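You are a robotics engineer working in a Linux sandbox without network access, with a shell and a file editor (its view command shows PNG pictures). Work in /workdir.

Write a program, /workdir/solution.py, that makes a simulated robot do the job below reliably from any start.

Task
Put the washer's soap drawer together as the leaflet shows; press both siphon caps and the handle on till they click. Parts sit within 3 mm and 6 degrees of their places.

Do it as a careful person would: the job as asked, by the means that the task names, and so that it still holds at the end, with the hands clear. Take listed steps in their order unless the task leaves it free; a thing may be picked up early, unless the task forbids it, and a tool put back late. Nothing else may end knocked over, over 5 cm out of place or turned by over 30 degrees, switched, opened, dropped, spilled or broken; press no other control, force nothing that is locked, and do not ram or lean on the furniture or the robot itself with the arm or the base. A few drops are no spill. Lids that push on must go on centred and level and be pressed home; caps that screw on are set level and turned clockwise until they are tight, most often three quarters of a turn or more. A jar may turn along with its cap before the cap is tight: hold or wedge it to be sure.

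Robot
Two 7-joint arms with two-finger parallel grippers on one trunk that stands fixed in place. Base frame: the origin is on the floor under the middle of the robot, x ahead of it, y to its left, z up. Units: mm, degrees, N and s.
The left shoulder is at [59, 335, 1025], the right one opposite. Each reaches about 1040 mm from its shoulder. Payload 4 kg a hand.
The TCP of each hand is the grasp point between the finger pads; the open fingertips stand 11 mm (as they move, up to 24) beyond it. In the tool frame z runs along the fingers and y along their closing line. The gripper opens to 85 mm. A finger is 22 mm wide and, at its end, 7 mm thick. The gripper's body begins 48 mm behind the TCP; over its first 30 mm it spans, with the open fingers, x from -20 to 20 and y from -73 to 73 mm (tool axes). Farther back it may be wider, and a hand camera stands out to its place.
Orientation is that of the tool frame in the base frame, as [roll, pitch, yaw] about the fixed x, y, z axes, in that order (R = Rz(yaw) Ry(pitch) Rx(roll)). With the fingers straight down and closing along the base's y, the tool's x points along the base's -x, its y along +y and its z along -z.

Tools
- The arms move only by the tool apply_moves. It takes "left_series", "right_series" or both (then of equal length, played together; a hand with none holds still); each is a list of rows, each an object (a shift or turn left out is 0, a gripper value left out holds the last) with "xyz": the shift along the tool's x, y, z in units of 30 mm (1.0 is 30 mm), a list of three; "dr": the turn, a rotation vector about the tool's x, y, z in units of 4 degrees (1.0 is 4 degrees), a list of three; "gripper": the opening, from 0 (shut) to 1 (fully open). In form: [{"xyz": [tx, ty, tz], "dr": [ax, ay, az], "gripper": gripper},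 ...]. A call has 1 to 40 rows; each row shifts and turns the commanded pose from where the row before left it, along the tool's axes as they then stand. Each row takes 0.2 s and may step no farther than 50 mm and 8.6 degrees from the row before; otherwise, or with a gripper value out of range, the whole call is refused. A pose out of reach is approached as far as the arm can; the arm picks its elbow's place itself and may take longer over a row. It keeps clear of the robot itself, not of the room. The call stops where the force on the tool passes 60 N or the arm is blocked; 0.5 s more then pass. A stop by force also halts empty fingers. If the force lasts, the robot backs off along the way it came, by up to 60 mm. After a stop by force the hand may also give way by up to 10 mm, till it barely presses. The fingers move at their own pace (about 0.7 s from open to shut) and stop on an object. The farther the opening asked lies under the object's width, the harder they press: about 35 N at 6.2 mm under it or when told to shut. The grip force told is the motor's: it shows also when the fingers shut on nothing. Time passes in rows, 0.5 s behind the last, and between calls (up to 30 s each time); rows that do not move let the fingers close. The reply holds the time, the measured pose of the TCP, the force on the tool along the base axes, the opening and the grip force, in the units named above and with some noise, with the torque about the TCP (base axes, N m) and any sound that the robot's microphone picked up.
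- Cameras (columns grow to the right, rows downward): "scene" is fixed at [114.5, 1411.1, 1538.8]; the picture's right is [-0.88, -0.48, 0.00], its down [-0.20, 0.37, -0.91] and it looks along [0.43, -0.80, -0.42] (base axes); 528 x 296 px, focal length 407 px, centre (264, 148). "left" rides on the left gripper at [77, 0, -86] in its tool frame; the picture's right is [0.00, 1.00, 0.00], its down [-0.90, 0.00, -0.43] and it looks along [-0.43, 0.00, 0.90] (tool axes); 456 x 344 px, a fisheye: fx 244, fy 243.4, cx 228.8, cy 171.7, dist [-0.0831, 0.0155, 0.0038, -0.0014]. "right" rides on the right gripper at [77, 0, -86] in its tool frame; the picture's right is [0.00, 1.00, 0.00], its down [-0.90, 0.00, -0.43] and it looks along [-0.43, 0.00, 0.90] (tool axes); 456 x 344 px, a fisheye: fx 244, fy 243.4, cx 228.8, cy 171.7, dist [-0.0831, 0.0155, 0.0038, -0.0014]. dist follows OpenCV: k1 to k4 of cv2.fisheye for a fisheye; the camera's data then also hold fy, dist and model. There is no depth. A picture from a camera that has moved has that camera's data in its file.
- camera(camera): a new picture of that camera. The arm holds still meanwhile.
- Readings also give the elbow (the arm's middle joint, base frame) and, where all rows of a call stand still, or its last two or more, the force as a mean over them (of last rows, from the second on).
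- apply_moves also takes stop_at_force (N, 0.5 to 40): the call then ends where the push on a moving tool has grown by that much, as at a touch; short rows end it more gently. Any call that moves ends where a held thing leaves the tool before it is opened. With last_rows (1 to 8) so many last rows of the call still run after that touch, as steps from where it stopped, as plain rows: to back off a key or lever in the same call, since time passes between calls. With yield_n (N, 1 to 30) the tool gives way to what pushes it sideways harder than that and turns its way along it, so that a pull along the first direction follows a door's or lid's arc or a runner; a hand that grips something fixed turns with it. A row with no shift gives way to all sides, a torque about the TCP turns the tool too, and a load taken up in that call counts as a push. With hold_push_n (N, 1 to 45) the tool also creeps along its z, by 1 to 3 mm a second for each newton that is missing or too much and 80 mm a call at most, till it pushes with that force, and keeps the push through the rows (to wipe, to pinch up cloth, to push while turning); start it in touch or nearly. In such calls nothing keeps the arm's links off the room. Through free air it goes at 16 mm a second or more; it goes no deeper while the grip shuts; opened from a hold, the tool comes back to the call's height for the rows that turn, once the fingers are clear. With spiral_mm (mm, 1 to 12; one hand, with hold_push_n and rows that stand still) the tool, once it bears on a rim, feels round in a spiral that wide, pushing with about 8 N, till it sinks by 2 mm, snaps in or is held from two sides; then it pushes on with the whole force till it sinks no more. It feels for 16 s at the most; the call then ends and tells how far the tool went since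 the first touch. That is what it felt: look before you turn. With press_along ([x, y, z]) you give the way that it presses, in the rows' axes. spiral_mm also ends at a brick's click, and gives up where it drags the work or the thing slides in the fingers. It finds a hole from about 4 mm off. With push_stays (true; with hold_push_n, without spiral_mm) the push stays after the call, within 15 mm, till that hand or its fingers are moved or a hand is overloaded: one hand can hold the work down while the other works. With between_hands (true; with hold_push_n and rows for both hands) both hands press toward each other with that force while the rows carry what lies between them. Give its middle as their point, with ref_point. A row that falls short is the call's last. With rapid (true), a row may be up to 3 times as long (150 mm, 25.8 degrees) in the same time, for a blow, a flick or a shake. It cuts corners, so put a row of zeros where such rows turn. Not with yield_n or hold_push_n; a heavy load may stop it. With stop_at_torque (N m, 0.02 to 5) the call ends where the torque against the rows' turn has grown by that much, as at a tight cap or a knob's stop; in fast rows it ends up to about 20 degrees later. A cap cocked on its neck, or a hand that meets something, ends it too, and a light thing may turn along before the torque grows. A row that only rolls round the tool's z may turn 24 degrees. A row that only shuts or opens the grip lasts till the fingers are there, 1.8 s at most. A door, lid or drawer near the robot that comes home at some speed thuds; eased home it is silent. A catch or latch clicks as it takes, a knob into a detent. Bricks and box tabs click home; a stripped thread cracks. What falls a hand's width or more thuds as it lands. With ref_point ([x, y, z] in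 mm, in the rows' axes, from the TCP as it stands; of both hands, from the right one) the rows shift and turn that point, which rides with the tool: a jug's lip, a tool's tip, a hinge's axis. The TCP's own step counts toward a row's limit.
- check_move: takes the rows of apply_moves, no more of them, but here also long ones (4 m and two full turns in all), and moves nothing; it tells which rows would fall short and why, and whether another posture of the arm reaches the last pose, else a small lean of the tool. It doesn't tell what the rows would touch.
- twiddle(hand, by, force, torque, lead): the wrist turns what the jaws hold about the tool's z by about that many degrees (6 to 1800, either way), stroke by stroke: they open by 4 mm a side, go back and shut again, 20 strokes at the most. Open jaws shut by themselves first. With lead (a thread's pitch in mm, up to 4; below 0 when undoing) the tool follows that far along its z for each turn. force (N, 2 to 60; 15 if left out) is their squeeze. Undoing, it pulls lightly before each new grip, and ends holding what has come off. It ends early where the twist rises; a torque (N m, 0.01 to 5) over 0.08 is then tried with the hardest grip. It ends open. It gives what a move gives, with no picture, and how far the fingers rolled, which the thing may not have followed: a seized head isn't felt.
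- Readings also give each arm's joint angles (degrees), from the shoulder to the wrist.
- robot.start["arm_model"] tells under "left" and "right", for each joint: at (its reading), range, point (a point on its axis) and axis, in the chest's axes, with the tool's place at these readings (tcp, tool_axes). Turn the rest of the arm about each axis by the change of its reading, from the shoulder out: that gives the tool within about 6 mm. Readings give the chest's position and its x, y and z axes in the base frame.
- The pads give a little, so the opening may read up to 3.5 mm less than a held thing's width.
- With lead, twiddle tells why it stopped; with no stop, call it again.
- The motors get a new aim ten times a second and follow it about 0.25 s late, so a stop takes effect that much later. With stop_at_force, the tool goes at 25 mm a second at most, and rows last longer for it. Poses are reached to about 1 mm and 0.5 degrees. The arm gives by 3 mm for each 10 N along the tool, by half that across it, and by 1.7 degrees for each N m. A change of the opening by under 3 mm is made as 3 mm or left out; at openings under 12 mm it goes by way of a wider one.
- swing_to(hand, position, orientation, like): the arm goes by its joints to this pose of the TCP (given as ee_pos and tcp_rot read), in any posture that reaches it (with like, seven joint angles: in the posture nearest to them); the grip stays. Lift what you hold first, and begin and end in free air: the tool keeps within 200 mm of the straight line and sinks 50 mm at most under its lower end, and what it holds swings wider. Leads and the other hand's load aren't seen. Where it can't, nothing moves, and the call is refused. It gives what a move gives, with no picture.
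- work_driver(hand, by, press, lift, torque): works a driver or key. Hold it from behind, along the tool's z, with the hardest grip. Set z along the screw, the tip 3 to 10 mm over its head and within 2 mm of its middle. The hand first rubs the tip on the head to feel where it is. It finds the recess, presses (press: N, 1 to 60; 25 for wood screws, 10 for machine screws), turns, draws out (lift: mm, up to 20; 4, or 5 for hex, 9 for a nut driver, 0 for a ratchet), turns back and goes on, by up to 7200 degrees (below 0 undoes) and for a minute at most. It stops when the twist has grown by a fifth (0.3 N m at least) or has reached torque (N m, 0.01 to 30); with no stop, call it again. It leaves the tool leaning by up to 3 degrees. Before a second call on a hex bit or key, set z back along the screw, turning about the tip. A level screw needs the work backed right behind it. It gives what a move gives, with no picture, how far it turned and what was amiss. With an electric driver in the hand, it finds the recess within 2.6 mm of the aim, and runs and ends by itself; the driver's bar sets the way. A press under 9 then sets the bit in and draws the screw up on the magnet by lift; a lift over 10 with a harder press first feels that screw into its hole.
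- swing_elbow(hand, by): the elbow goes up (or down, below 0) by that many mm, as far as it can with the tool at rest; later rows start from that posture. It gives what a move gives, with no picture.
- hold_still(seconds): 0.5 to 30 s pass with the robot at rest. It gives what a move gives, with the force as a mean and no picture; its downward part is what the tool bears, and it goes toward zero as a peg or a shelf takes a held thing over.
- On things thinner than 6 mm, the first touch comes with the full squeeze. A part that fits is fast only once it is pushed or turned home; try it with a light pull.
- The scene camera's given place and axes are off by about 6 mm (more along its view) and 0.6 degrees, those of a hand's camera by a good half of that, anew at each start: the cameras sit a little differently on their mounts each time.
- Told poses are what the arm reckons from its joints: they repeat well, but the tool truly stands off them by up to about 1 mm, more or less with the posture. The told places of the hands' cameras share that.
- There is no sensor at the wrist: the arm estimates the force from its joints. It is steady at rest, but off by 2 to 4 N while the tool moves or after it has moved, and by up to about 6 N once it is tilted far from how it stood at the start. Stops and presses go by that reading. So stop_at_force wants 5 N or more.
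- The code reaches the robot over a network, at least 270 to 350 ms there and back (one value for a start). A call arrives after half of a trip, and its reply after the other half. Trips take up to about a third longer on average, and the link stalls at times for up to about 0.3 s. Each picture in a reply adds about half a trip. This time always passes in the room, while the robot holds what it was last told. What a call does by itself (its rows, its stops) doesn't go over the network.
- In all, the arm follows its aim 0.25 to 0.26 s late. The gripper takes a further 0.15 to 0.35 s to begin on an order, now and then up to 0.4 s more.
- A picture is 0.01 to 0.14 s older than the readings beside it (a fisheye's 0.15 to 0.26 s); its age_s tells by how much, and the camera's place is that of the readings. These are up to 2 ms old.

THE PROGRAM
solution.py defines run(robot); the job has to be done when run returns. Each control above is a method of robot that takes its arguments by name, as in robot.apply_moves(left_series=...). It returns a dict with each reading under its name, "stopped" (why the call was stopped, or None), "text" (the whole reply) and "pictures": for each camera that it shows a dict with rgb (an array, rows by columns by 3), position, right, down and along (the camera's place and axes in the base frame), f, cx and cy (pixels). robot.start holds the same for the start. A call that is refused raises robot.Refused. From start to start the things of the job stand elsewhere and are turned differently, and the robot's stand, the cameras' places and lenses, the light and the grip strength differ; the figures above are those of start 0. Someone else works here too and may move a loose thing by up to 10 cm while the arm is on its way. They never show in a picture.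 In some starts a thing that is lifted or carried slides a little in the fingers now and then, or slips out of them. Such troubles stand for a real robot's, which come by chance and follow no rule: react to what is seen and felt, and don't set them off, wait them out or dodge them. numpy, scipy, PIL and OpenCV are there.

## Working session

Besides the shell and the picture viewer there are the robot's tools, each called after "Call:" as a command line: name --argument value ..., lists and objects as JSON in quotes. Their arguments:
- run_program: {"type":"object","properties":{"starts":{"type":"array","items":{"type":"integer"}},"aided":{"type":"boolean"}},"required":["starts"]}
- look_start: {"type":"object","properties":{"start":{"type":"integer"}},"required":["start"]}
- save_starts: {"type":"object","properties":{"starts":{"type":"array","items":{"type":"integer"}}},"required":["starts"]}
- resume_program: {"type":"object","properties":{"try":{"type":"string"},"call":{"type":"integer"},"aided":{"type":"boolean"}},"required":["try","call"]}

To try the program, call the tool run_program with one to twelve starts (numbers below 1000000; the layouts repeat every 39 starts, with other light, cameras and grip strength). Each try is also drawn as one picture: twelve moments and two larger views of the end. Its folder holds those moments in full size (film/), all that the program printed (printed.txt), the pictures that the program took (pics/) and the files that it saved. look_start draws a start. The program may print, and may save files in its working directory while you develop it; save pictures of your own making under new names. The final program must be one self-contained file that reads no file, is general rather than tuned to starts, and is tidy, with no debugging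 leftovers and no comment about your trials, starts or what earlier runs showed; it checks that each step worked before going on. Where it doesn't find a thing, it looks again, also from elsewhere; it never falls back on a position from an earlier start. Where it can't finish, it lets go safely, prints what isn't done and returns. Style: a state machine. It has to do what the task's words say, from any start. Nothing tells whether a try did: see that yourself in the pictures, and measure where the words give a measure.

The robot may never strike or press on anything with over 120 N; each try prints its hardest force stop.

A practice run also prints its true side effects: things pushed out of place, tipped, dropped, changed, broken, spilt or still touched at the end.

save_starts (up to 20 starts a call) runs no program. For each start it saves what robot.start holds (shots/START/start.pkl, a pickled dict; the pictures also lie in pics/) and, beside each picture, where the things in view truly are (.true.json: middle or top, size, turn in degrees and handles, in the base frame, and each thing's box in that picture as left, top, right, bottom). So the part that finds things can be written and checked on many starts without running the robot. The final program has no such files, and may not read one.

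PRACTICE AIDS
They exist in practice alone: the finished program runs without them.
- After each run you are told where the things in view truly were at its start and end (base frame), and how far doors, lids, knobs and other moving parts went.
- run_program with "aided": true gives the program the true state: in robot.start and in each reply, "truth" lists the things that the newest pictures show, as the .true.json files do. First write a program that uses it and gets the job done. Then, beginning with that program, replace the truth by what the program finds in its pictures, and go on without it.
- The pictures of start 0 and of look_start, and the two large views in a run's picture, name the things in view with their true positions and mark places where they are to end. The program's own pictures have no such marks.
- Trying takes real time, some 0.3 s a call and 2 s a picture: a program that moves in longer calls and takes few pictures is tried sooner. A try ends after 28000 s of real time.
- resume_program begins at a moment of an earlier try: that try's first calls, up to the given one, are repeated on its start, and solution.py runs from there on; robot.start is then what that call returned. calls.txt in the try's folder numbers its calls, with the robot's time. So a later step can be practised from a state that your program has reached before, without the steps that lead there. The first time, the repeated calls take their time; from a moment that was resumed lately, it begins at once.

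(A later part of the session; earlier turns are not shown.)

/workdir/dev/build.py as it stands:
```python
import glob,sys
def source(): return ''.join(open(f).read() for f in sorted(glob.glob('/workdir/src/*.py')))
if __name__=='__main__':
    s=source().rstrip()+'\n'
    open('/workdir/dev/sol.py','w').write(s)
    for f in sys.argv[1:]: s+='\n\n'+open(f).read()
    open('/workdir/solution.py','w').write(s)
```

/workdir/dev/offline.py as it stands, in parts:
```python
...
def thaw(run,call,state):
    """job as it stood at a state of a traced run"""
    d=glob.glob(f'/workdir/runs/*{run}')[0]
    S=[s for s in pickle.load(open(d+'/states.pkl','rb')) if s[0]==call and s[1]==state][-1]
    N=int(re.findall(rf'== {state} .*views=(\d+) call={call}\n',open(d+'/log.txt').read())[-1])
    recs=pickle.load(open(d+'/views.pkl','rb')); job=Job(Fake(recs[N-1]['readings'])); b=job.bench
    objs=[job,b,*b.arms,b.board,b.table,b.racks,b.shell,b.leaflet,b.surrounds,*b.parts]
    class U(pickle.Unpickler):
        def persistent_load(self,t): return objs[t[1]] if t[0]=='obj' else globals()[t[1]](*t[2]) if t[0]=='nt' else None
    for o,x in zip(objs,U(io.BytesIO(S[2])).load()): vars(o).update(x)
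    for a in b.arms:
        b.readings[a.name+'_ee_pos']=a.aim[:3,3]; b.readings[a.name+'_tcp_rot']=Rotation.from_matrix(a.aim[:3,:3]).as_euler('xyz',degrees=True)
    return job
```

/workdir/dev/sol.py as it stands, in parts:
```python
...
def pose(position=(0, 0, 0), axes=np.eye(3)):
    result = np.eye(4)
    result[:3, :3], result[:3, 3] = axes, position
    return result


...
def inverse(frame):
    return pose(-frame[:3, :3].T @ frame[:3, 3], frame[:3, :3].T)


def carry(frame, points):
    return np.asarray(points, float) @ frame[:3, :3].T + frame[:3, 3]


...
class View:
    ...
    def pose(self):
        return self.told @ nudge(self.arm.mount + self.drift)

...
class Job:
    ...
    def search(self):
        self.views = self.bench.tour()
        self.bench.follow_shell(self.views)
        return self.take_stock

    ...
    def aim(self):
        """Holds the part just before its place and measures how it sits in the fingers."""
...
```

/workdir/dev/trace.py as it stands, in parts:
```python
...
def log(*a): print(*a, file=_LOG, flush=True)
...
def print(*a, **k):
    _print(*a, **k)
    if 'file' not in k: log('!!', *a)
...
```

```bash
cd /workdir/dev; cat t_drop.py | head -40; cat x_drop.py; head -c 1500 ../runs/063_start320/calls.txt; sed -n 146,151p ../runs/063_start320/calls.txt | cut -c1-400
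```

```text
"""plans for parts that were dropped along their way: t_drop.py SEEDS PART/OF [indices]"""
from t_syn import *
def chain(b,p,n=5):
    out=[]
    for _ in range(n):
        t0=time.time()
        for b.unrest,tag in ((0,''),(3,'DARING ')):
            pl=Planner(b,p).best() or Planner(b,p).shove()
            if pl: break
        if pl is None: out.append(f'NO PLAN'); break
        t=p.pose@pl.grip.hold; u=pl.place@pl.grip.hold
        out.append(f"{tag}{pl.arm.name[0]} w{pl.grip.width:.0f} t{angle(t[:3,2],-Z):.0f}/{angle(u[:3,2],-Z):.0f} r{finger_room(b,p,p.pose,pl.grip,pl.gap):.1f} {time.time()-t0:.0f}s"+(" pass" if pl.onward else ''))
        p.pose=pl.place
        if pl.final or p.topples() or pl.onward: break
    else: out.append('NO PLAN (endless)')
    return ' > '.join(out)
def case(seed,i):
    s,k,share,Q=pickle.load(open(f'/workdir/tmp/drops{seed}.pkl','rb'))[i]
    b=bench_for(s); p=b.parts[k]
    for q in b.parts[:k]: q.pose=q.place; q.fitted=True
    p.pose=Q
    return b,p,k
if __name__=='__main__':
    a,m=map(int,sys.argv[2].split('/')); only=[int(x) for x in sys.argv[3:]]
    for seed in sys.argv[1].split(','):
        D=pickle.load(open(f'/workdir/tmp/drops{seed}.pkl','rb'))
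        for j,i in enumerate(only or range(len(D))):
            if (j+(0 if only else j//4))%m!=a: continue
            b,p,k=case(seed,i)
            if p.pose is None: print(seed,i,k,'OFF'); continue
            print(seed,i,k,carry(inverse(b.board.pose),p.middle).round(),p.down.round(1),'in place' if p.in_place() else chain(b,p),flush=True)


# ---- practice only: let parts fall on their way, to try the recovery
_DROPPED = set(); _RNG = [None]
_move = Arm.move
def _dropping_move(arm, poses, *a, **k):
    job = _JOB[0]
    if _RNG[0] is None: _RNG[0] = np.random.default_rng(int(arm.readings['time_s'] * 1000))
    R = _RNG[0]
    if arm.load and sys._getframe(1).f_code.co_name == 'go' and id(arm.load) not in _DROPPED and len(poses) > 4:
        if R.random() < (0.3 if isinstance(arm.load, (Cap, Handle)) else 0.75):
            _DROPPED.add(id(arm.load))
            rows = arm.rows(poses, 45.0, 8.4); n = int(R.integers(3, len(rows)))
            for i in range(0, n - 2, 40): arm.call(rows[i:min(i + 40, n - 2)])
            rows[n - 2]['gripper'] = min((arm.opening + 14) / 85, 1)
            arm.call(rows[n - 2:n + 1] + [{}, {}]); arm.call([{'gripper': 0}, {}, {}]); arm.aim = arm.tool
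            log('## DROP', arm.load.name, n, len(rows), _rel(job.bench, arm.load))
            raise Trouble(f"the {arm.load.name} was let fall")
    return _move(arm, poses, *a, **k)
Arm.move = _dropping_move
_choose = Job.choose_part
def choose_part(job):
    if (job.worn_out or job.bench.unrest >= 6) and job.due is not None and not any(a.load for a in job.bench.arms):
        print('FATAL', job.due.name); job.due.fitted = True; job.bench.unrest = job.moves = 0
        if sum(1 for p in job.bench.parts if p.fitted and not (p.pose is not None and p.in_place())) > 2: return job.finish
    return _choose(job)
Job.choose_part = choose_part
1 0.2 s camera
2 0.7 s camera
3 4.9 s swing_elbow
4 5.3 s check_move
5 9.7 s apply_moves
6 10.0 s camera
7 10.8 s check_move
8 17.4 s apply_moves
9 17.7 s camera
10 18.6 s check_move
11 26.6 s apply_moves
12 27.0 s check_move
13 30.8 s apply_moves
14 31.0 s camera
15 31.8 s check_move
16 35.6 s apply_moves
17 35.9 s camera
18 36.6 s check_move
19 45.1 s apply_moves
20 45.4 s camera
21 46.2 s check_move
22 50.0 s apply_moves
23 50.3 s camera
24 51.0 s check_move
25 57.6 s apply_moves
26 57.9 s camera
27 58.9 s check_move
28 66.5 s apply_moves
29 66.9 s check_move
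30 70.9 s apply_moves
31 71.2 s camera
32 72.0 s check_move
33 75.4 s apply_moves
34 75.7 s camera
35 76.4 s check_move
36 84.5 s apply_moves
37 84.8 s camera
38 115.3 s check_move
39 120.1 s apply_moves
40 120.4 s camera
41 121.3 s check_move
42 126.3 s apply_moves
43 126.7 s camera
44 143.2 s apply_moves
45 143.6 s check_move
46 151.2 s apply_moves
47 151.6 s check_move
48 160.3 s apply_moves
49 161.4 s apply_moves
50 161.7 s camera
51 163.8 s apply_moves
52 165.2 s apply_moves
53 167.4 s apply_moves
54 169.3 s apply_moves
55 171.5 s apply_moves
56 172.0 s check_move
57 180.4 s apply_moves
58 181.8 s apply_moves
59 184.4 s apply_moves
60 186.1 s apply_moves
61 188.1 s apply_moves
62 189.8 s apply_moves
63 192.0 s apply_moves
64 193.6 s swing_elbow
65 193.9 s check_move
66 197.5 s apply_moves
67 197.8 s camera
68 198.6 s check_move
69 203.4 s apply_moves
70 203.7 s camera
71 219.9 s apply_moves
72 221.2 s swing_elbow146 382.9 s apply_moves
147 387.8 s swing_elbow
148 388.2 s check_move
149 389.2 s apply_moves
150 390.8 s apply_moves
151 393.2 s apply_moves
```

```bash
cd /workdir/dev; export OMP_NUM_THREADS=1 OPENBLAS_NUM_THREADS=1; cat > t_slips.py <<'E'
from offline import *
n=0
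for d in sorted(glob.glob('/workdir/runs/0[3-9]*')):
    if not os.path.exists(d+'/states.pkl'): continue
    L=open(d+'/log.txt').read()
    if '## DROP' in L: continue
    for m in re.finditer(r'!! (\w+): the siphon cap left the fingers\n== recover .*call=(\d+)\n',L):
        try: job=thaw(d.split('/')[-1],int(m[2]),'recover')
        except Exception as e: print(d,'err',repr(e)[:50]); continue
        b,p=job.bench,job.part; rel=carry(inverse(b.board.pose),p.middle); arm=job.arm
        before=re.findall(r'spot siphon cap True (\[.*?\])',L[:m.start()])[-1]
        after=re.search(r'spot siphon cap True (\[.*?\]) (\[.*?\])',L[m.end():]); nxt=L[m.end():m.end()+after.start()] if after else ''
        a=np.array(eval(after[1])) if after and '== search' not in nxt[:0] else None
        print(d.split('/')[-1],m[1],'from',np.round(eval(before)),'at',rel.round(),'axis',p.pose[:3,2].round(1),'tool',arm.aim[:3,2].round(1),'w',job.plan.grip.width,'->',None if a is None else (a.round(),round(np.linalg.norm((a-rel)[:2]))))
E
python3 t_slips.py | cut -c1-210
```

```text
036_start1 set_down from [-60.  68.  11.] at [-185.  523.  256.] axis [-0.9  0.1  0.4] tool [ 0.1 -0.2 -1. ] w 22.0 -> (array([   8., -367.,    1.]), 910)
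036_start18 aim from [-100. -251.   19.] at [ -37. -142.  107.] axis [-0.  0.  1.] tool [ 0. -0. -1.] w 22.0 -> (array([ -20., -155.,   11.]), 22)
036_start18 aim from [ -99. -250.   19.] at [ -16. -100.  107.] axis [0. 0. 1.] tool [-0. -0. -1.] w 22.0 -> (array([ -40., -146.,   19.]), 52)
043_start48 set_down from [  96. -258.   11.] at [  25. -255.   96.] axis [ 0.7 -0.7  0. ] tool [-0.  -0.1 -1. ] w 38.0 -> (array([  43., -256.,   11.]), 18)
043_start59 set_down from [-100. -200.   11.] at [-111. -226.   80.] axis [ 0.9 -0.2  0.5] tool [-0.3  0.6 -0.7] w 22.0 -> (array([277., 396.,   1.]), 733)
045_start85 set_down from [-101. -251.   11.] at [-105.  110.  106.] axis [0.6 0.4 0.7] tool [-0.5  0.6 -0.6] w 22.0 -> (array([  21., -370.,    1.]), 496)
045_start95 take from [ -98. -301.   11.] at [-103. -298.   35.] axis [0.5 0.9 0. ] tool [-0.1 -0.5 -0.9] w 22.0 -> (array([ -98., -295.,   11.]), 6)
046_start130 aim from [ -58. -249.   19.] at [  2. -43. 106.] axis [-0.1  0.   1. ] tool [-0.1  0.1 -1. ] w 22.0 -> (array([ 15., -92.,  15.]), 51)
046_start133 set_down from [ -60. -152.   11.] at [ -58. -250.   43.] axis [-0. -0.  1.] tool [ 0.7 -0.4 -0.5] w 22.0 -> (array([ -69., -285.,   11.]), 36)
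046_start138 set_down from [ -83. -258.   11.] at [ -80. -253.   40.] axis [-0.5 -0.9  0.1] tool [ 0.6  0.2 -0.8] w 22.0 -> (array([ -90., -266.,   11.]), 17)
047_start140 set_down from [ -58. -150.   11.] at [-52. -26.  87.] axis [-0.8 -0.2  0.6] tool [ 0.3 -0.2 -1. ] w 22.0 -> (array([-69., -34.,  12.]), 19)
047_start156 set_down from [ 157. -329.    6.] at [-15. 177.  30.] axis [0.5 0.9 0. ] tool [ 0.3  0.4 -0.9] w 22.0 -> (array([-20., 181.,  11.]), 6)
047_start166 set_down from [ -58. -153.   11.] at [ -60. -165.   90.] axis [-0.7  0.7  0. ] tool [ 0.5 -0.1 -0.8] w 22.0 -> (array([ -60., -158.,   11.]), 6)
047_start169 take from [-130. -332.   11.] at [-126. -336.   36.] axis [-0.7 -0.7  0. ] tool [ 0.3  0.5 -0.8] w 22.0 -> (array([-43., -86.,  11.]), 264)
048_start198 set_down from [ -58. -249.   11.] at [ -59. -246.  111.] axis [-0.5 -0.9 -0. ] tool [ 0.4  0.7 -0.6] w 22.0 -> (array([ -84., -245.,   11.]), 26)
054_start69 set_down from [ 202. -268.    1.] at [ 166. -271.   97.] axis [ 0.7 -0.8  0. ] tool [ 0.3 -0.1 -0.9] w 22.0 -> (array([ 177., -257.,    1.]), 18)
055_start186 set_down from [ 188. -236.    1.] at [ -57. -251.   74.] axis [-0.9  0.5 -0. ] tool [-0.2 -0.3 -0.9] w 38.0 -> (array([ -53., -236.,   11.]), 16)
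061_start392 set_down from [-130. -372.    1.] at [-120. -303.  184.] axis [-0.7  0.7  0. ] tool [ 0.3 -0.5 -0.8] w 22.0 -> None
063_start320 set_down from [ -36. -331.   11.] at [ -37. -331.   40.] axis [-0.7 -0.7 -0. ] tool [ 0.5  0.4 -0.8] w 22.0 -> None
063_start335 aim from [-58. 276.  19.] at [ -1.  97. 107.] axis [ 0. -0.  1.] tool [-0.  0. -1.] w 22.0 -> (array([-27., 122.,  11.]), 36)
063_start349 set_down from [  62. -326.   11.] at [  21. -272.  199.] axis [-0.6  0.8 -0. ] tool [ 0. -0. -1.] w 38.0 -> (array([   8., -251.,   11.]), 25)
063_start349 set_down from [ -59. -153.   11.] at [ -61. -184.   94.] axis [-1.  -0.3  0.1] tool [ 0.5 -0.3 -0.8] w 22.0 -> (array([ -58., -180.,   11.]), 5)
```

```bash
cd /workdir/dev; ./lg 063_start349 "== find \[gel" 200 | sed -n '1,/== find \[softener/p'
```

```text
== find [gel flap] t=1119 cpu=257 views=77 call=435
  spot gel flap True [84.9, -290, 35] [0, 0.02, -1] [0.97] [-0.4, -0.3, 1.6] [77]
  plan right final w 4 tilts [10, 10] slack [45, 31] room [8, 8] to [89, 19, 3]
== reach [gel flap] t=1134 cpu=259 views=78 call=440
  reach [0.88] [-0.1, 0.3, -0.4, 0.9, 0.2, -0.4] [-0.4, -0.5, 1.2]
   call r 7 s11 F [-1, -2, -2] open 4.2 30.3  
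== aim [gel flap] t=1154 cpu=260 views=79 call=449
   call r 32  F [-2, -3, -2] open 0.0 27.8  stopped in row 8 (right hand): the held thing left the tool; the commanded pose is now the measured one
!! aim: the gel flap left the fingers
== find [gel flap] t=1162 cpu=260 views=79 call=454
  spot gel flap False [86.6, -250.3, 34.9]  [0.44] [3.3, -6.5, 25.5] [79]
== look_round [gel flap] t=1168 cpu=261 views=80 call=457
  spot gel flap True [83.6, -244.8, 10.4] [0.01, 0.97, -0.25] [0.23, 0, 0.86, 0.85, 0.36, 0.37, 0.39, 0.38] [0.3, -1, 1] [79, 80, 81, 82]
  plan right pass w 62.6 tilts [1, 36] slack [25, 21] room [8, 8] to [-12, 229, 72]
== reach [gel flap] t=1188 cpu=273 views=83 call=466
  reach [0.83] [0.1, -0.3, -0, -0.4, -0.1, -0.2] [0.3, -1.1, 1.1]
   call r 7 s13 F [-0, -2, -2] open 62.7 35.0  
== pass_on [gel flap] t=1215 cpu=274 views=84 call=475
  gauge gel flap 0.88 moved [0.1, 1.2, 0.9, -0.1, -0.4, -0.2] to place [-102.4, 212.9, 69.1, -38.6, -5.8, 9.3] shell [1.3, -1.9, 0.5, 0, -0, -0.1] [-0.6, 0.4, 1] [84, 85]
== aim [gel flap] t=1245 cpu=274 views=86 call=490
  gauge gel flap 0.9 moved [0.2, 0.4, -0.1, 0.6, -0.1, -0.7] to place [-3.3, -0.4, 69.3, 0.1, 7.8, -1.3] shell [0, 0.1, 0.1, 0, 0, -0] [-0.1, 0.2, 0.6] [86, 87]
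== fit [gel flap] t=1263 cpu=278 views=88 call=498
   call l 3  F [0, -1, -1] open 4.2 31.0 [-3.7, -0.9, 64, 0.1, 7.8, -0.3] 
   call l 3  F [1, 1, -2] open 4.2 30.7 [-2.1, -0.3, 63, -0.2, 8.2, -0.2] 
   call l 23 s12 F [-0, 1, -2] open 4.2 31.0 [0, -0.7, 43.8, 0.1, 0.4, -0.2] 
   call l 17 s14 F [0, 2, -2] open 4.2 31.0 [0.7, -0.6, 43.4, 0.1, 0.3, -0.2] stopped in row 5 (left hand): FORCE
   short left [43.9, 0.4] goal [567, 69, 829] [-0, -0.01, -1] model [582, 10, 57, -35] q [32, 44, 11, 74, -9, 63, -21] elbow [311, 177, 1326]
== back_out [gel flap] t=1276 cpu=278 views=88 call=502
!! back_out: the gel flap does not go in
== aim [gel flap] t=1279 cpu=278 views=88 call=503
  gauge gel flap 0.86 moved [-0.6, 0.4, 0.3, 0.2, 0.8, -0.4] to place [-3.3, 1, 70.1, -0.4, 8.4, 0.1] shell [-0, 0.1, 0, 0.1, 0, -0] [-0.1, 0.8, 1.1] [88, 89]
== fit [gel flap] t=1295 cpu=281 views=90 call=511
   call l 3  F [1, 1, 0] open 4.2 31.1 [-2.6, 0.8, 63.3, -0.2, 7.9, 0.1] 
   call l 3  F [0, 2, -1] open 4.2 30.8 [-1.8, -0.4, 63.1, -0.2, 8, 0.1] 
   call l 23 s12 F [1, -1, 0] open 4.2 31.2 [0.2, -1.1, 44.6, 0.2, 0, 0.2] 
   call l 17 s14 F [0, 3, -1] open 4.2 30.5 [0.6, -0.7, 43.9, 0.2, -0.1, 0.2] stopped in row 5 (left hand): FORCE
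   short left [44.4, 0.2] goal [567, 69, 829] [0.01, -0.01, -1] model [580, 10, 56, -36] q [33, 43, 11, 75, -9, 62, -22] elbow [307, 177, 1330]
== back_out [gel flap] t=1309 cpu=281 views=90 call=515
!! back_out: the gel flap does not go in
== aim [gel flap] t=1311 cpu=281 views=90 call=516
  gauge gel flap 0.92 moved [-1.5, -0.1, 0.4, -0.2, 1.4, 0.5] to place [-4.4, -0.3, 70.2, -0.6, 9.4, 0.6] shell [-0, 0.1, 0, 0, 0, -0] [-0.1, 0.5, 1.2] [90, 91]
== fit [gel flap] t=1330 cpu=284 views=92 call=524
   call l 3  F [0, 2, -1] open 4.2 30.8 [-2, -0.1, 63.2, -0.2, 8, -0.1] 
   call l 23 s12 F [-0, 0, -1] open 4.2 31.4 [-0.7, -0.6, 43.9, -0.2, 0.3, -0.1] 
   call l 17 s14 F [-0, 4, 3] open 4.2 30.9 [-0.4, -0.2, 0.7, -0, 0.3, -0] 
== check [gel flap] t=1352 cpu=284 views=92 call=531
  gauge gel flap 0.88 moved [0.1, -0.1, 0.6, 0.2, 0.3, 1.1] to place [0, -0.1, 0.6, 0.2, 0.3, 1.1] shell [0, 0, -0, 0, -0, -0] [-0.4, 0.3, 1.2] [92, 93]
== find [softener cover] t=1352 cpu=286 views=94 call=533
```

```bash
cd /workdir/runs; cat 04[4-9]_*/printed.txt 05*/printed.txt 06[013]_*/printed.txt 2>/dev/null | grep -v "^Not done\|put together" | sed 's/[0-9.]\+/N/g' | sort | uniq -c | sort -rn | head -40; grep -c "does not go in" 04[4-9]_*/printed.txt 05*/printed.txt 06*/printed.txt | grep -v ":0"; ls -d 04[4-9]_* 05* 06[013]_* | wc -l
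```

```text
     53 take_stock: the siphon cap is nowhere to be seen
     39 choose_grip: there is no way to take the siphon cap
     29 aim: there is no place to look from
     21 aim: the short divider was let fall
     19 choose_grip: there is no way to take the gel flap
     18 choose_grip: there is no way to take the short divider
     18 back_out: the short divider does not go in
     15 set_down: the siphon cap left the fingers
     14 take: the fingers did not get hold of the short divider
     13 set_down: the siphon cap was let fall
     11 reach: the siphon cap is not where it was
     11 back_out: the handle does not go in
     11 back_out: the gel flap does not go in
     10 take_stock: the sieve is nowhere to be seen
     10 survey: there is no place to look from
     10 choose_grip: there is no way to take the front panel
      9 aim: the front panel was let fall
      9   File "solutionNpy", line N, in run
      8 aim: the sieve was let fall
      8 aim: the gel flap was let fall
      8 FATAL short divider
      7 set_down: the left hand did not get to its place (out of reach)
      6 take_stock: the handle is nowhere to be seen
      6 aim: the softener cover was let fall
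      6 aim: the handle was let fall
      6 FATAL front panel
      5 take_stock: the long divider is nowhere to be seen
      5 take: the fingers did not get hold of the siphon cap
      5 choose_grip: there is no way to take the sieve
      5 aim: the short divider left the fingers
      4 take: the short divider left the fingers
      4 back_out: the front panel does not go in
      4 aim: the siphon cap was let fall
      4 aim: the long divider was let fall
      4 FATAL handle
      4 FATAL gel flap
      3 take: the fingers did not get hold of the gel flap
      3 reach: the sieve is not where it was
      3 aim: the long divider left the fingers
      3 aim: the gel flap left the fingers
044_start63/printed.txt:2
044_start65/printed.txt:2
044_start78/printed.txt:5
044_start79/printed.txt:1
044_start80/printed.txt:5
044_start81/printed.txt:10
044_start83/printed.txt:2
044_start84/printed.txt:3
045_start86/printed.txt:1
045_start91/printed.txt:1
045_start96/printed.txt:1
047_start140/printed.txt:2
048_start198/printed.txt:1
048_start205/printed.txt:1
055_start70/printed.txt:1
056_start392/printed.txt:6
061_start398/printed.txt:1
063_start349/printed.txt:2
122
```

```bash
cd /workdir/dev; for r in 045_start86 045_start91 045_start96 047_start140 048_start198 048_start205 055_start70 061_start398; do echo "#### $r"; grep -B9 "does not go in" ../runs/$r/log.txt | grep -E "gauge|stopped|does not|spiral" | sed 's/head pan, tilt: \[[^]]*\]\( | \)\?//; s/\.0\([],]\)/\1/g; s/the force on the tool changed by as much as was asked.*/FORCE/' | cut -c1-190; done; python3 - <<'E'
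import re,glob,numpy as np
rows=[]
for f in sorted(glob.glob('/workdir/runs/05[45]_*/log.txt')+glob.glob('/workdir/runs/06[13]_*/log.txt')):
    L=open(f).read()
    for m in re.finditer(r"== fit \[(short divider|sieve|gel flap)\].*\n((?:   .*\n)+)",L):
        c=re.findall(r"call (.) \d+ \{'stop_at_force': 1[24]\} F (\[.*?\]) .*? (\[.*?\]) ?(stopped)?",m[2])
        if len(c)==2: rows.append((c[0][0],eval(c[0][2])[1],eval(c[1][2])[1],eval(c[1][2])[2]>20,eval(c[1][1])[1]-eval(c[0][1])[1]))
for a in 'lr':
    R=np.array([r[1:] for r in rows if r[0]==a],float); print(a,len(R),R.mean(0).round(2),R.std(0).round(2))
E
```

```text
#### 045_start86
  gauge softener cover 0.8 moved [-1, 0, -0.4, -0.1, -0.3, -0.1] to place [-3.3, 0.1, 24.3, 0.1, -0.3, 0.2] shell [0, 0, 0, 0, -0, -0] [-0.4, -0.3, -0.6] [76, 77]
!! back_out: the softener cover does not go in
#### 045_start91
  gauge long divider 0.73 moved [0, -0, -0.8, -0, -0.3, -0.1] to place [2.1, 0, 69.1, 0.3, -2.6, -0.4] shell [0.2, 0.1, -0.1, -0, -0, -0] [-0, 0.2, -1.2] [44, 45]
!! back_out: the long divider does not go in
#### 045_start96
  gauge front panel 0.89 moved [-0.5, 0.5, -0.3, 0.3, -0.1, -0.2] to place [2.4, 2.9, 71.1, 0.4, 3.9, -0.3] shell [0, -0.1, 0, 0, -0, 0] [-0.6, 0.4, 1.3] [86, 87]
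!! back_out: the front panel does not go in
#### 047_start140
  gauge short divider 0.89 moved [-0.9, -0.2, 0.3, -0.6, 0.2, 0.3] to place [1.9, -0.6, 69.9, -0.5, -8, 0.5] shell [-0, -0, 0, 0, 0, 0] [-0.9, 0.2, 1.1] [77, 78]
!! back_out: the short divider does not go in
  gauge sieve 0.83 moved [1.1, 0.1, -4, 0.3, -0.6, 1] to place [-3, 1, 65.8, 0.5, 7.4, 1] shell [-0, -0, 0, 0, 0.1, -0] [-0.3, -0.1, 0.6] [85, 86]
!! back_out: the sieve does not go in
#### 048_start198
  gauge front panel 0.9 moved [-0.4, 0.4, 0.6, 0.5, -0, 0.1] to place [1.7, 2.1, 72, 0.2, 4, 0.2] shell [0, 0, 0, -0, -0, 0] [-0.4, 0.4, 0.9] [107, 108]
!! back_out: the front panel does not go in
#### 048_start205
  gauge front panel 0.87 moved [0.1, -0.1, -0.7, 0, -0.2, -0.3] to place [2.1, 3.4, 70.1, -0, 3.9, -0.4] shell [-0, 0.1, -0, -0, 0, -0] [-0.4, 0.4, -0.1] [80, 81]
!! back_out: the front panel does not go in
#### 055_start70
  gauge short divider 0.72 moved [-0.4, -0.2, -6.4, -0.7, -0, -0.2] to place [2.3, 0.7, 63.3, -0.2, -8.1, -0] shell [-0, -0.1, 0.1, -0, 0, 0] [-0.7, -0.5, 7.5] [46, 47]
   call r 23 {'stop_at_force': 12} F [-0, 1, -2] open 4.1 37.0 [1.9, 1.5, 57, 0.3, -3.5, 0] stopped in row 17 (right hand): FORCE
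!! back_out: the short divider does not go in
#### 061_start398
  gauge gel flap 0.87 moved [0.9, 0.3, 0.3, 0.1, 0.1, 0.3] to place [-1.7, 0.5, 71.1, 0.4, 8, 0.6] shell [0, -0, -0, 0, -0, -0] [0.2, -0.2, 1] [77, 78]
!! back_out: the gel flap does not go in
l 11 [-0.33 -0.03  0.18  0.91] [0.48 0.56 0.39 1.88]
r 88 [ 0.06  0.14  0.   -0.16] [0.53 0.39 0.   1.37]
```

```bash
cd /workdir; ls; ls dev src tmp | head -120; wc -l src/*
```

```text
dev
pics
runs
shots
solution.py
src
src_v1
start0
tmp
tools_view.py
dev:
base.py
build.py
cal.pkl
cal4.pkl
dims.py
dl
drop.py
e.py
e1.py
e2.py
e3.py
ed.py
f1.py
fitlib.py
fk.py
kit.pkl
lg
mounts.pkl
offline.py
ortho.py
pv.pkl
resume.py
sheet.py
sl
sol.py
t1.py
t_30.py
t_392.py
t_392b.py
t_ahead.py
t_bite.py
t_board.py
t_board2.py
t_cache.py
t_cal.py
t_caps.py
t_cases.py
t_col.py
t_conf.py
t_cover.py
t_crop.py
t_d1.py
t_drop.py
t_find.py
t_flap.py
t_flap2.py
t_g.py
t_handle.py
t_lay.py
t_leaf.py
t_map.py
t_marg.py
t_merit.py
t_pads.py
t_pads2.py
t_pads3.py
t_pads4.py
t_pads5.py
t_pads6.py
t_pads7.py
t_plan.py
t_post.py
t_rand.py
t_route.py
t_s.py
t_scan.py
t_scan2.py
t_scan3.py
t_sh.py
t_sh2.py
t_sh3.py
t_shell.py
t_shove.py
t_shove2.py
t_shove3.py
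t_sieve.py
t_slide.py
t_slide2.py
t_slide3.py
t_slide4.py
t_slips.py
t_start.py
t_syn.py
t_why.py
t_why2.py
t_why3.py
trace.py
vis.py
x_caps.py
x_collect.py
x_drag.py
x_drop.py
x_h1.py
x_h2.py
x_jit.py
x_miss.py
x_open.py
x_prof.py
x_skew.py
x_stop.py
x_t.py
x_under.py

src:
10_head.py
20_shapes.py
30_vision.py
40_arm.py
50_parts.py
60_bench.py
70_plans.py
80_job.py

tmp:
a.png
b.png
c.png
caps_after.txt
caps_before.txt
   102 src/10_head.py
   266 src/20_shapes.py
   322 src/30_vision.py
   197 src/40_arm.py
   362 src/50_parts.py
   536 src/60_bench.py
   247 src/70_plans.py
   350 src/80_job.py
  2382 total
```

```bash
cd /workdir; cat src/80_job.py
```

```text
# ------------------------------------------------------------------ the job

CLOSE_LOOK, ROUND_ABOUT = 175.0, (180, 70, -70)
MOST_SETBACKS, MOST_MOVES = 10, 14


class Job:
    """The state machine: each state is a method that returns the next one."""

    def __init__(self, robot):
        self.bench = Bench(robot)
        self.part = self.plan = self.arm = None
        self.views, self.surveyed = [], False
        self.moves = self.misses = self.fumbles = 0

    def run(self):
        state = self.find_board
        while state:
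            try:
                state = state()
            except (Trouble, self.bench.robot.Refused) as trouble:
                print(f"{state.__name__}: {trouble}")
                self.bench.unrest += 1
                state = self.recover if self.bench.unrest < MOST_SETBACKS + 6 else None
        missing = [part.name for part in self.bench.parts if not part.fitted]
        print("Not done: " + ", ".join(missing) if missing else "The drawer is put together.")

    @property
    def due(self):
        """The part that comes next in the leaflet."""
        return next((part for part in self.bench.parts if not part.fitted), None)

    @property
    def worn_out(self):
        return self.bench.unrest >= MOST_SETBACKS or self.moves > MOST_MOVES

    # ---- finding the kit

    def find_board(self):
        bench = self.bench
        for arm in bench.arms if bench.unrest else ():
            arm.move([shift(0, 30 * arm.side, 20) @ arm.aim @ turn(Z, 15)])
        self.views += [bench.look(arm) for arm in bench.arms]
        board = find_board(self.views)
        if board is None:
            raise Trouble("the board is not in sight")
        bench.lay_out(board)
        bench.shell.pose, bench.leaflet.pose = board @ SHELL_STANDS, board @ shift(y=-40) @ LEAFLET_STANDS
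        return self.survey

    def survey(self):
        bench, views = self.bench, self.bench.tour()
        bench.find_kit(self.views + views)
        bench.find_leaflet(views)
        self.views, self.surveyed = views, True
        for part in bench.parts:
            part.pose = None if part.rack is None else bench.board.pose @ part.rack
        return self.take_stock

    def search(self):
        self.views = self.bench.tour()
        self.bench.follow_shell(self.views)
        return self.take_stock

    def take_stock(self):
        """Finds the loose parts; the big ones, and those whose place is known, go first."""
        loose = [part for part in self.bench.parts if not part.fitted]
        for part in sorted(loose, key=lambda part: (isinstance(part, Handle) or part.pose is None, -len(part.shape.hull))):
            Search(self.bench, part, self.views).spot()
        if self.due.pose is None:
            raise Trouble(f"the {self.due.name} is nowhere to be seen")
        return self.choose_part

    # ---- taking a part

    def choose_part(self):
        """The part that is due, or one that lies in its way."""
        if self.worn_out or self.due is None:
            return self.finish
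        if self.due.pose is None:
            return self.search
        self.part = self.bench.blocker(self.due) or self.due
        self.moves += 1
        return self.find

    def find(self):
        bench, part = self.bench, self.part
        self.views = [bench.look_at(part.marks(), wishes, CLOSE_LOOK, subject=part) for wishes in part.sides()]
        for other in bench.loose(part) if bench.unrest else ():
            if np.linalg.norm(other.middle - part.middle) < 90:
                Search(bench, other, self.views).confirm()
        return self.size_up if Search(bench, part, self.views).confirm() else self.look_round

    def look_round(self):
        """Looks from three more sides round the spot where the part should have been."""
        bench, part, spot = self.bench, self.part, self.part.middle
        points = spot + np.array(list(itertools.product((-35, 0, 35), (-35, 0, 35), (0,))))
        self.views += [bench.look_at(points, [heading(azimuth, 60)], 205, subject=part) for azimuth in ROUND_ABOUT]
        found = Search(bench, part, self.views).spot()
        return self.size_up if found and np.linalg.norm(part.middle - spot) < 50 else self.choose_part

    def size_up(self):
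        """Decides what the part needs; one that has clicked on is not pulled at."""
        bench, part = self.bench, self.part
        if part is not self.due and part is not bench.blocker(self.due):
            return self.choose_part
        if isinstance(part, Cap) and not part.orient(self.views, bench.things(part)):
            ends = [part.pose[:3, 2] * side + 0.8 * Z for side in (-1, 1)]
            self.views += [bench.look_at(part.marks(), [end], CLOSE_LOOK, subject=part) for end in ends if end[2] > 0]
            if not part.orient(self.views, bench.things(part)) and part.down[2] < -0.8:
                raise Trouble("it is not plain which end of the cap is open")
        if part.miss()[0] < 30:
            bench.follow_shell(self.views)
            if part.clicked and not part.engaged():
                return self.search
        if part.engaged() and not (part.clicked and part.in_place()):
            return self.press_home
        return self.done if part.in_place() else self.choose_grip

    def choose_grip(self):
        planner = Planner(self.bench, self.part)
        self.plan = planner.best() if self.part is self.due else next(planner.shifts(), None)
        if self.plan is None or self.misses > 1:
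            self.plan, self.misses = planner.shove() or self.plan, 0
        if self.plan is None:
            raise Trouble(f"there is no way to take the {self.part.name}")
        self.fumbles = 0
        return self.reach if self.plan.grip.width else self.shove

    def shove(self):
        """Pushes a part that the fingers cannot get round out into the open."""
        part, arm = self.part, self.plan.arm
        self.come_behind(self.plan)
        way = unit(self.plan.place[:3, 3] - part.pose[:3, 3])
        arm.follow([pose(PUSHING_GAP * way) @ self.plan.place @ self.plan.grip.hold], step=4, stop_at_force=12)
        part.pose = pose(-PUSHING_GAP * way) @ arm.tool @ inverse(self.plan.grip.hold)
        arm.follow([pose(-PUSHING_GAP * way) @ arm.tool], step=4)
        self.bench.let_go(arm, 0, above(arm.aim, APPROACH))
        return self.choose_part

    def come_behind(self, plan):
        """Brings the shut fingers down behind the part."""
        arm, ready = plan.arm, self.part.pose @ plan.grip.hold
        arm.set_fingers(0)
        self.bench.travel(arm, above(ready, APPROACH))
        arm.trim(above(ready, APPROACH - 15))
        arm.way_back = above(ready, APPROACH)
        if arm.follow([ready], step=5, stop_at_force=10) and apart(arm.tool, ready)[0] > 3:
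            raise Trouble(f"the fingers met something on the way to the {self.part.name}")

    def reach(self):
        """Brings the open fingers over the part and makes sure that it is still there."""
        bench, part, arm, grip = self.bench, self.part, self.plan.arm, self.plan.grip
        arm.open_round(grip.width, self.plan.gap)
        bench.travel(arm, above(part.pose @ grip.hold, APPROACH))
        view, before = bench.look(arm), part.pose
        if not Search(bench, part, [view]).bears_out():
            raise Trouble(f"the {part.name} is not where it was")
        Search(bench, part, self.views + [view]).refine(before)
        return self.take

    def take(self):
        bench, part, arm, grip = self.bench, self.part, self.plan.arm, self.plan.grip
        grasp = part.pose @ grip.hold
        arm.trim(above(grasp, APPROACH - 15))
        self.misses += 1
        self.close_on(grasp, above(grasp, APPROACH))
        self.misses = 0
        others = bench.obstacles(part)
        height = next((height for height in (25, 45, 70) if bench.room(arm, above(grasp, height), others) > 4), 90)
        if arm.follow([above(grasp, height)], step=5, stop_at_force=min(11 + 2 * bench.unrest, 20)):
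            arm.follow([grasp], step=3, stop_at_force=10)
            bench.let_go(arm, 2, above(grasp, APPROACH))
            raise Trouble(f"the {part.name} does not come free")
        return self.carry_on

    def close_on(self, grasp, way_back):
        part, plan, arm = self.part, self.plan, self.plan.arm
        arm.way_back = way_back
        if arm.follow([grasp], step=5, stop_at_force=10):
            raise Trouble(f"the fingers met something on the way to the {part.name}")
        arm.grasp(part, plan.grip)
        twin = inverse(part.place) @ plan.place if plan.final else np.eye(4)
        arm.load, arm.hold, arm.way_back, self.arm = part, twin @ plan.grip.hold, None, arm

    def carry_on(self):
        return self.aim if self.plan.final else self.pass_on if self.plan.onward else self.set_down

    def set_down(self):
        bench, arm = self.bench, self.arm
        down = self.plan.place @ arm.hold
        bench.travel(arm, shift(z=25) @ down)
        arm.trim(shift(z=12) @ down)
        arm.follow([shift(z=-0.5) @ down], step=2, stop_at_force=7)
        bench.let_go(arm, FINGER_GAP, above(arm.aim, APPROACH))
        return self.choose_part

    def pass_on(self):
        """Holds the part out to the other hand, which takes it as it is needed."""
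        bench, part, giver, onward = self.bench, self.part, self.arm, self.plan.onward
        taker, hold, plan = onward.arm, onward.grip.hold, self.plan
        bench.travel(giver, plan.place @ giver.hold)
        taker.open_round(onward.grip.width, onward.gap)
        bench.travel(taker, part.pose @ hold @ shift(z=-STAND_OFF))
        shell = bench.shell.pose
        bench.gauge_load(giver, [bench.look(arm) for arm in bench.arms])
        bench.put_shell(shell, bench.shell.pose)  # these pictures show it badly
        way_back = part.pose @ hold @ shift(z=-STAND_OFF)
        taker.trim(part.pose @ hold @ shift(z=-30))
        self.plan = onward
        try:
            self.close_on(part.pose @ hold, way_back)
        except Trouble:
            self.plan = plan
            raise
        bench.let_go(giver, FINGER_GAP, giver.aim @ shift(z=-STAND_OFF))
        return self.aim

    # ---- putting it in

    def aim(self):
        """Holds the part just before its place and measures how it sits in the fingers."""
        bench, part, arm = self.bench, self.part, self.arm
        bench.travel(arm, part.place @ shift(z=6) @ part.entry_path()[0] @ arm.hold)
        marks = np.vstack([part.marks(25), carry(part.place @ part.entry_path()[-1] @ inverse(part.pose), part.marks(8))])
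        views = [bench.look_at(marks, wishes, CLOSE_LOOK, subject=part) for wishes in part.sides_for_aiming()]
        views.append(bench.look(arm))
        bench.follow_shell(views)
        bench.gauge_load(arm, views)
        return self.fit

    def height(self):
        """How far the held part still has to go."""
        return offset(self.part.place, self.part.pose)[2]

    def fit(self):
        part, arm, steps = self.part, self.arm, self.part.entry_path()
        path, clicks = [part.place @ step @ part.guided(arm.hold) for step in steps + [shift(z=-0.5)]], arm.clicks
        arm.trim(path[0])
        stopped = arm.follow(path[1:-1], step=1.5, turn_step=1.5, stop_at_force=12)
        if not stopped and self.height() < steps[-1][2, 3] + 2.5:
            arm.follow(path[-1:], step=3, stop_at_force=14)
        if isinstance(part, Cap) and self.height() > steps[-1][2, 3] + 1:
            arm.push(-Z, 12, self.height() - steps[-1][2, 3] + 2)
        if part.clicks and self.height() > steps[-1][2, 3] + 1:
            arm.feel_round(-part.place[:3, 2])
        part.clicked = part.clicks and arm.clicks > clicks
        if not part.clicked and self.height() > (steps[-1][2, 3] + 1 if part.clicks else 2.8):
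            return self.back_out
        return self.press if part.clicks and not part.clicked else self.release

    def press(self):
        """A part that has not clicked is only let go if it will stay where it is."""
        part, spare = self.part, 3.5 + max(self.bench.shell_shift[1], 0)
        part.clicked = self.arm.push(-part.place[:3, 2], part.hardest_push, self.height() + spare)
        return self.release if part.clicked or part.down[2] < -0.9 else self.back_out

    def back_out(self):
        part, arm = self.part, self.arm
        arm.follow([pose(part.place[:3, 2] * (part.entry_path()[0][2, 3] - self.height())) @ arm.tool], step=4)
        raise Trouble(f"the {part.name} does not go in")

    def release(self):
        """Lets go; a part that went in past its place has pushed the shell along."""
        bench, part, arm, clicks = self.bench, self.part, self.arm, self.arm.clicks
        bench.put_shell(pose(min(self.height() + 1, 0) * part.place[:3, 2] * (1, 1, 0)) @ bench.shell.pose, bench.shell.pose, part)
        room = finger_room(bench, part, part.place, self.plan.grip._replace(hold=arm.hold), 0)
        bench.let_go(arm, np.clip(room - 1, part.least_gap, FINGER_GAP), pose(5 * part.place[:3, 2]) @ above(arm.aim, APPROACH))
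        part.clicked = part.clicked and arm.clicks >= clicks
        return self.check

    def press_home(self):
        """Pushes a part that has not clicked with the shut fingers."""
        bench, part = self.bench, self.part
        plan = Planner(bench, part).prod()
        if plan is None:
            raise Trouble(f"there is no way to push the {part.name}")
        self.come_behind(plan)
        ready = plan.arm.aim
        plan.arm.push(-part.place[:3, 2], part.hardest_push, 20)
        part.clicked = True
        plan.arm.follow([ready], step=5)
        bench.let_go(plan.arm, 0, plan.arm.way_back)
        return self.check

    def check(self):
        self.views = [self.bench.look(arm) for arm in self.bench.arms]
        return self.done if self.bench.shows_in_place(self.part, self.views) else self.recheck

    def recheck(self):
        """Looks at the part's place from three more sides before the part counts as astray."""
        bench, part = self.bench, self.part
        part.pose = part.place
        self.views += [bench.look_at(part.marks(), [heading(azimuth, 50)], CLOSE_LOOK, subject=part) for azimuth in ROUND_ABOUT]
        if not bench.shows_in_place(part, self.views):
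            raise Trouble(f"the {part.name} is not seen in its place")
        return self.done

    def done(self):
        """A part that is in its place is done with, unless it has yet to click."""
        if self.part.clicks and not self.part.clicked:
            return self.press_home
        self.part.fitted = True
        self.bench.unrest = self.moves = 0
        return self.choose_part

    # ---- setbacks and the end

    def recover(self):
        """Frees the hands; a part that is still held is tried again a few times before it is laid aside."""
        bench, self.arm = self.bench, None
        if not self.surveyed:
            return None if self.worn_out else self.find_board if bench.board.pose is None else self.survey
        for arm in bench.arms:
            if arm.load and arm.holding():
                self.arm = arm
            else:
                if arm.load:
                    arm.load.pose = bench.ground(arm.load).settle(arm.load.shape, [arm.load.pose])[0]
                bench.let_go(arm, 2, arm.way_back)
        if self.arm is None:
            return self.choose_part
        self.fumbles += 1
        if bench.unrest > MOST_SETBACKS + 2:
            return self.lower
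        return self.lay_aside if self.worn_out or self.fumbles > 4 else self.carry_on

    def lay_aside(self):
        part, arm = self.part, self.arm
        places = [pose(spot - part.middle) @ part.pose for spot, _ in Planner(self.bench, part).free_spots()] + [part.pose]
        places = self.bench.ground(part).settle(part.shape, places)
        costs = ease(arm, places[:-1] @ arm.hold, steepest=100)
        self.plan = self.plan._replace(place=places[np.argmin(np.r_[costs, 1e6])], final=False, onward=None)
        return self.set_down

    def lower(self):
        """The last resort for a part that can be carried nowhere: straight down till it rests."""
        bench, part, arm = self.bench, self.part, self.arm
        rest = bench.ground(part).settle(part.shape, [part.pose])[0]
        arm.follow([shift(z=-0.5) @ rest @ arm.hold], step=5, stop_at_force=7)
        bench.let_go(arm, FINGER_GAP, above(arm.aim, APPROACH))
        return self.finish

    def finish(self):
        for arm in self.bench.arms:
            self.bench.park(arm)


def run(robot):
    Job(robot).run()
```

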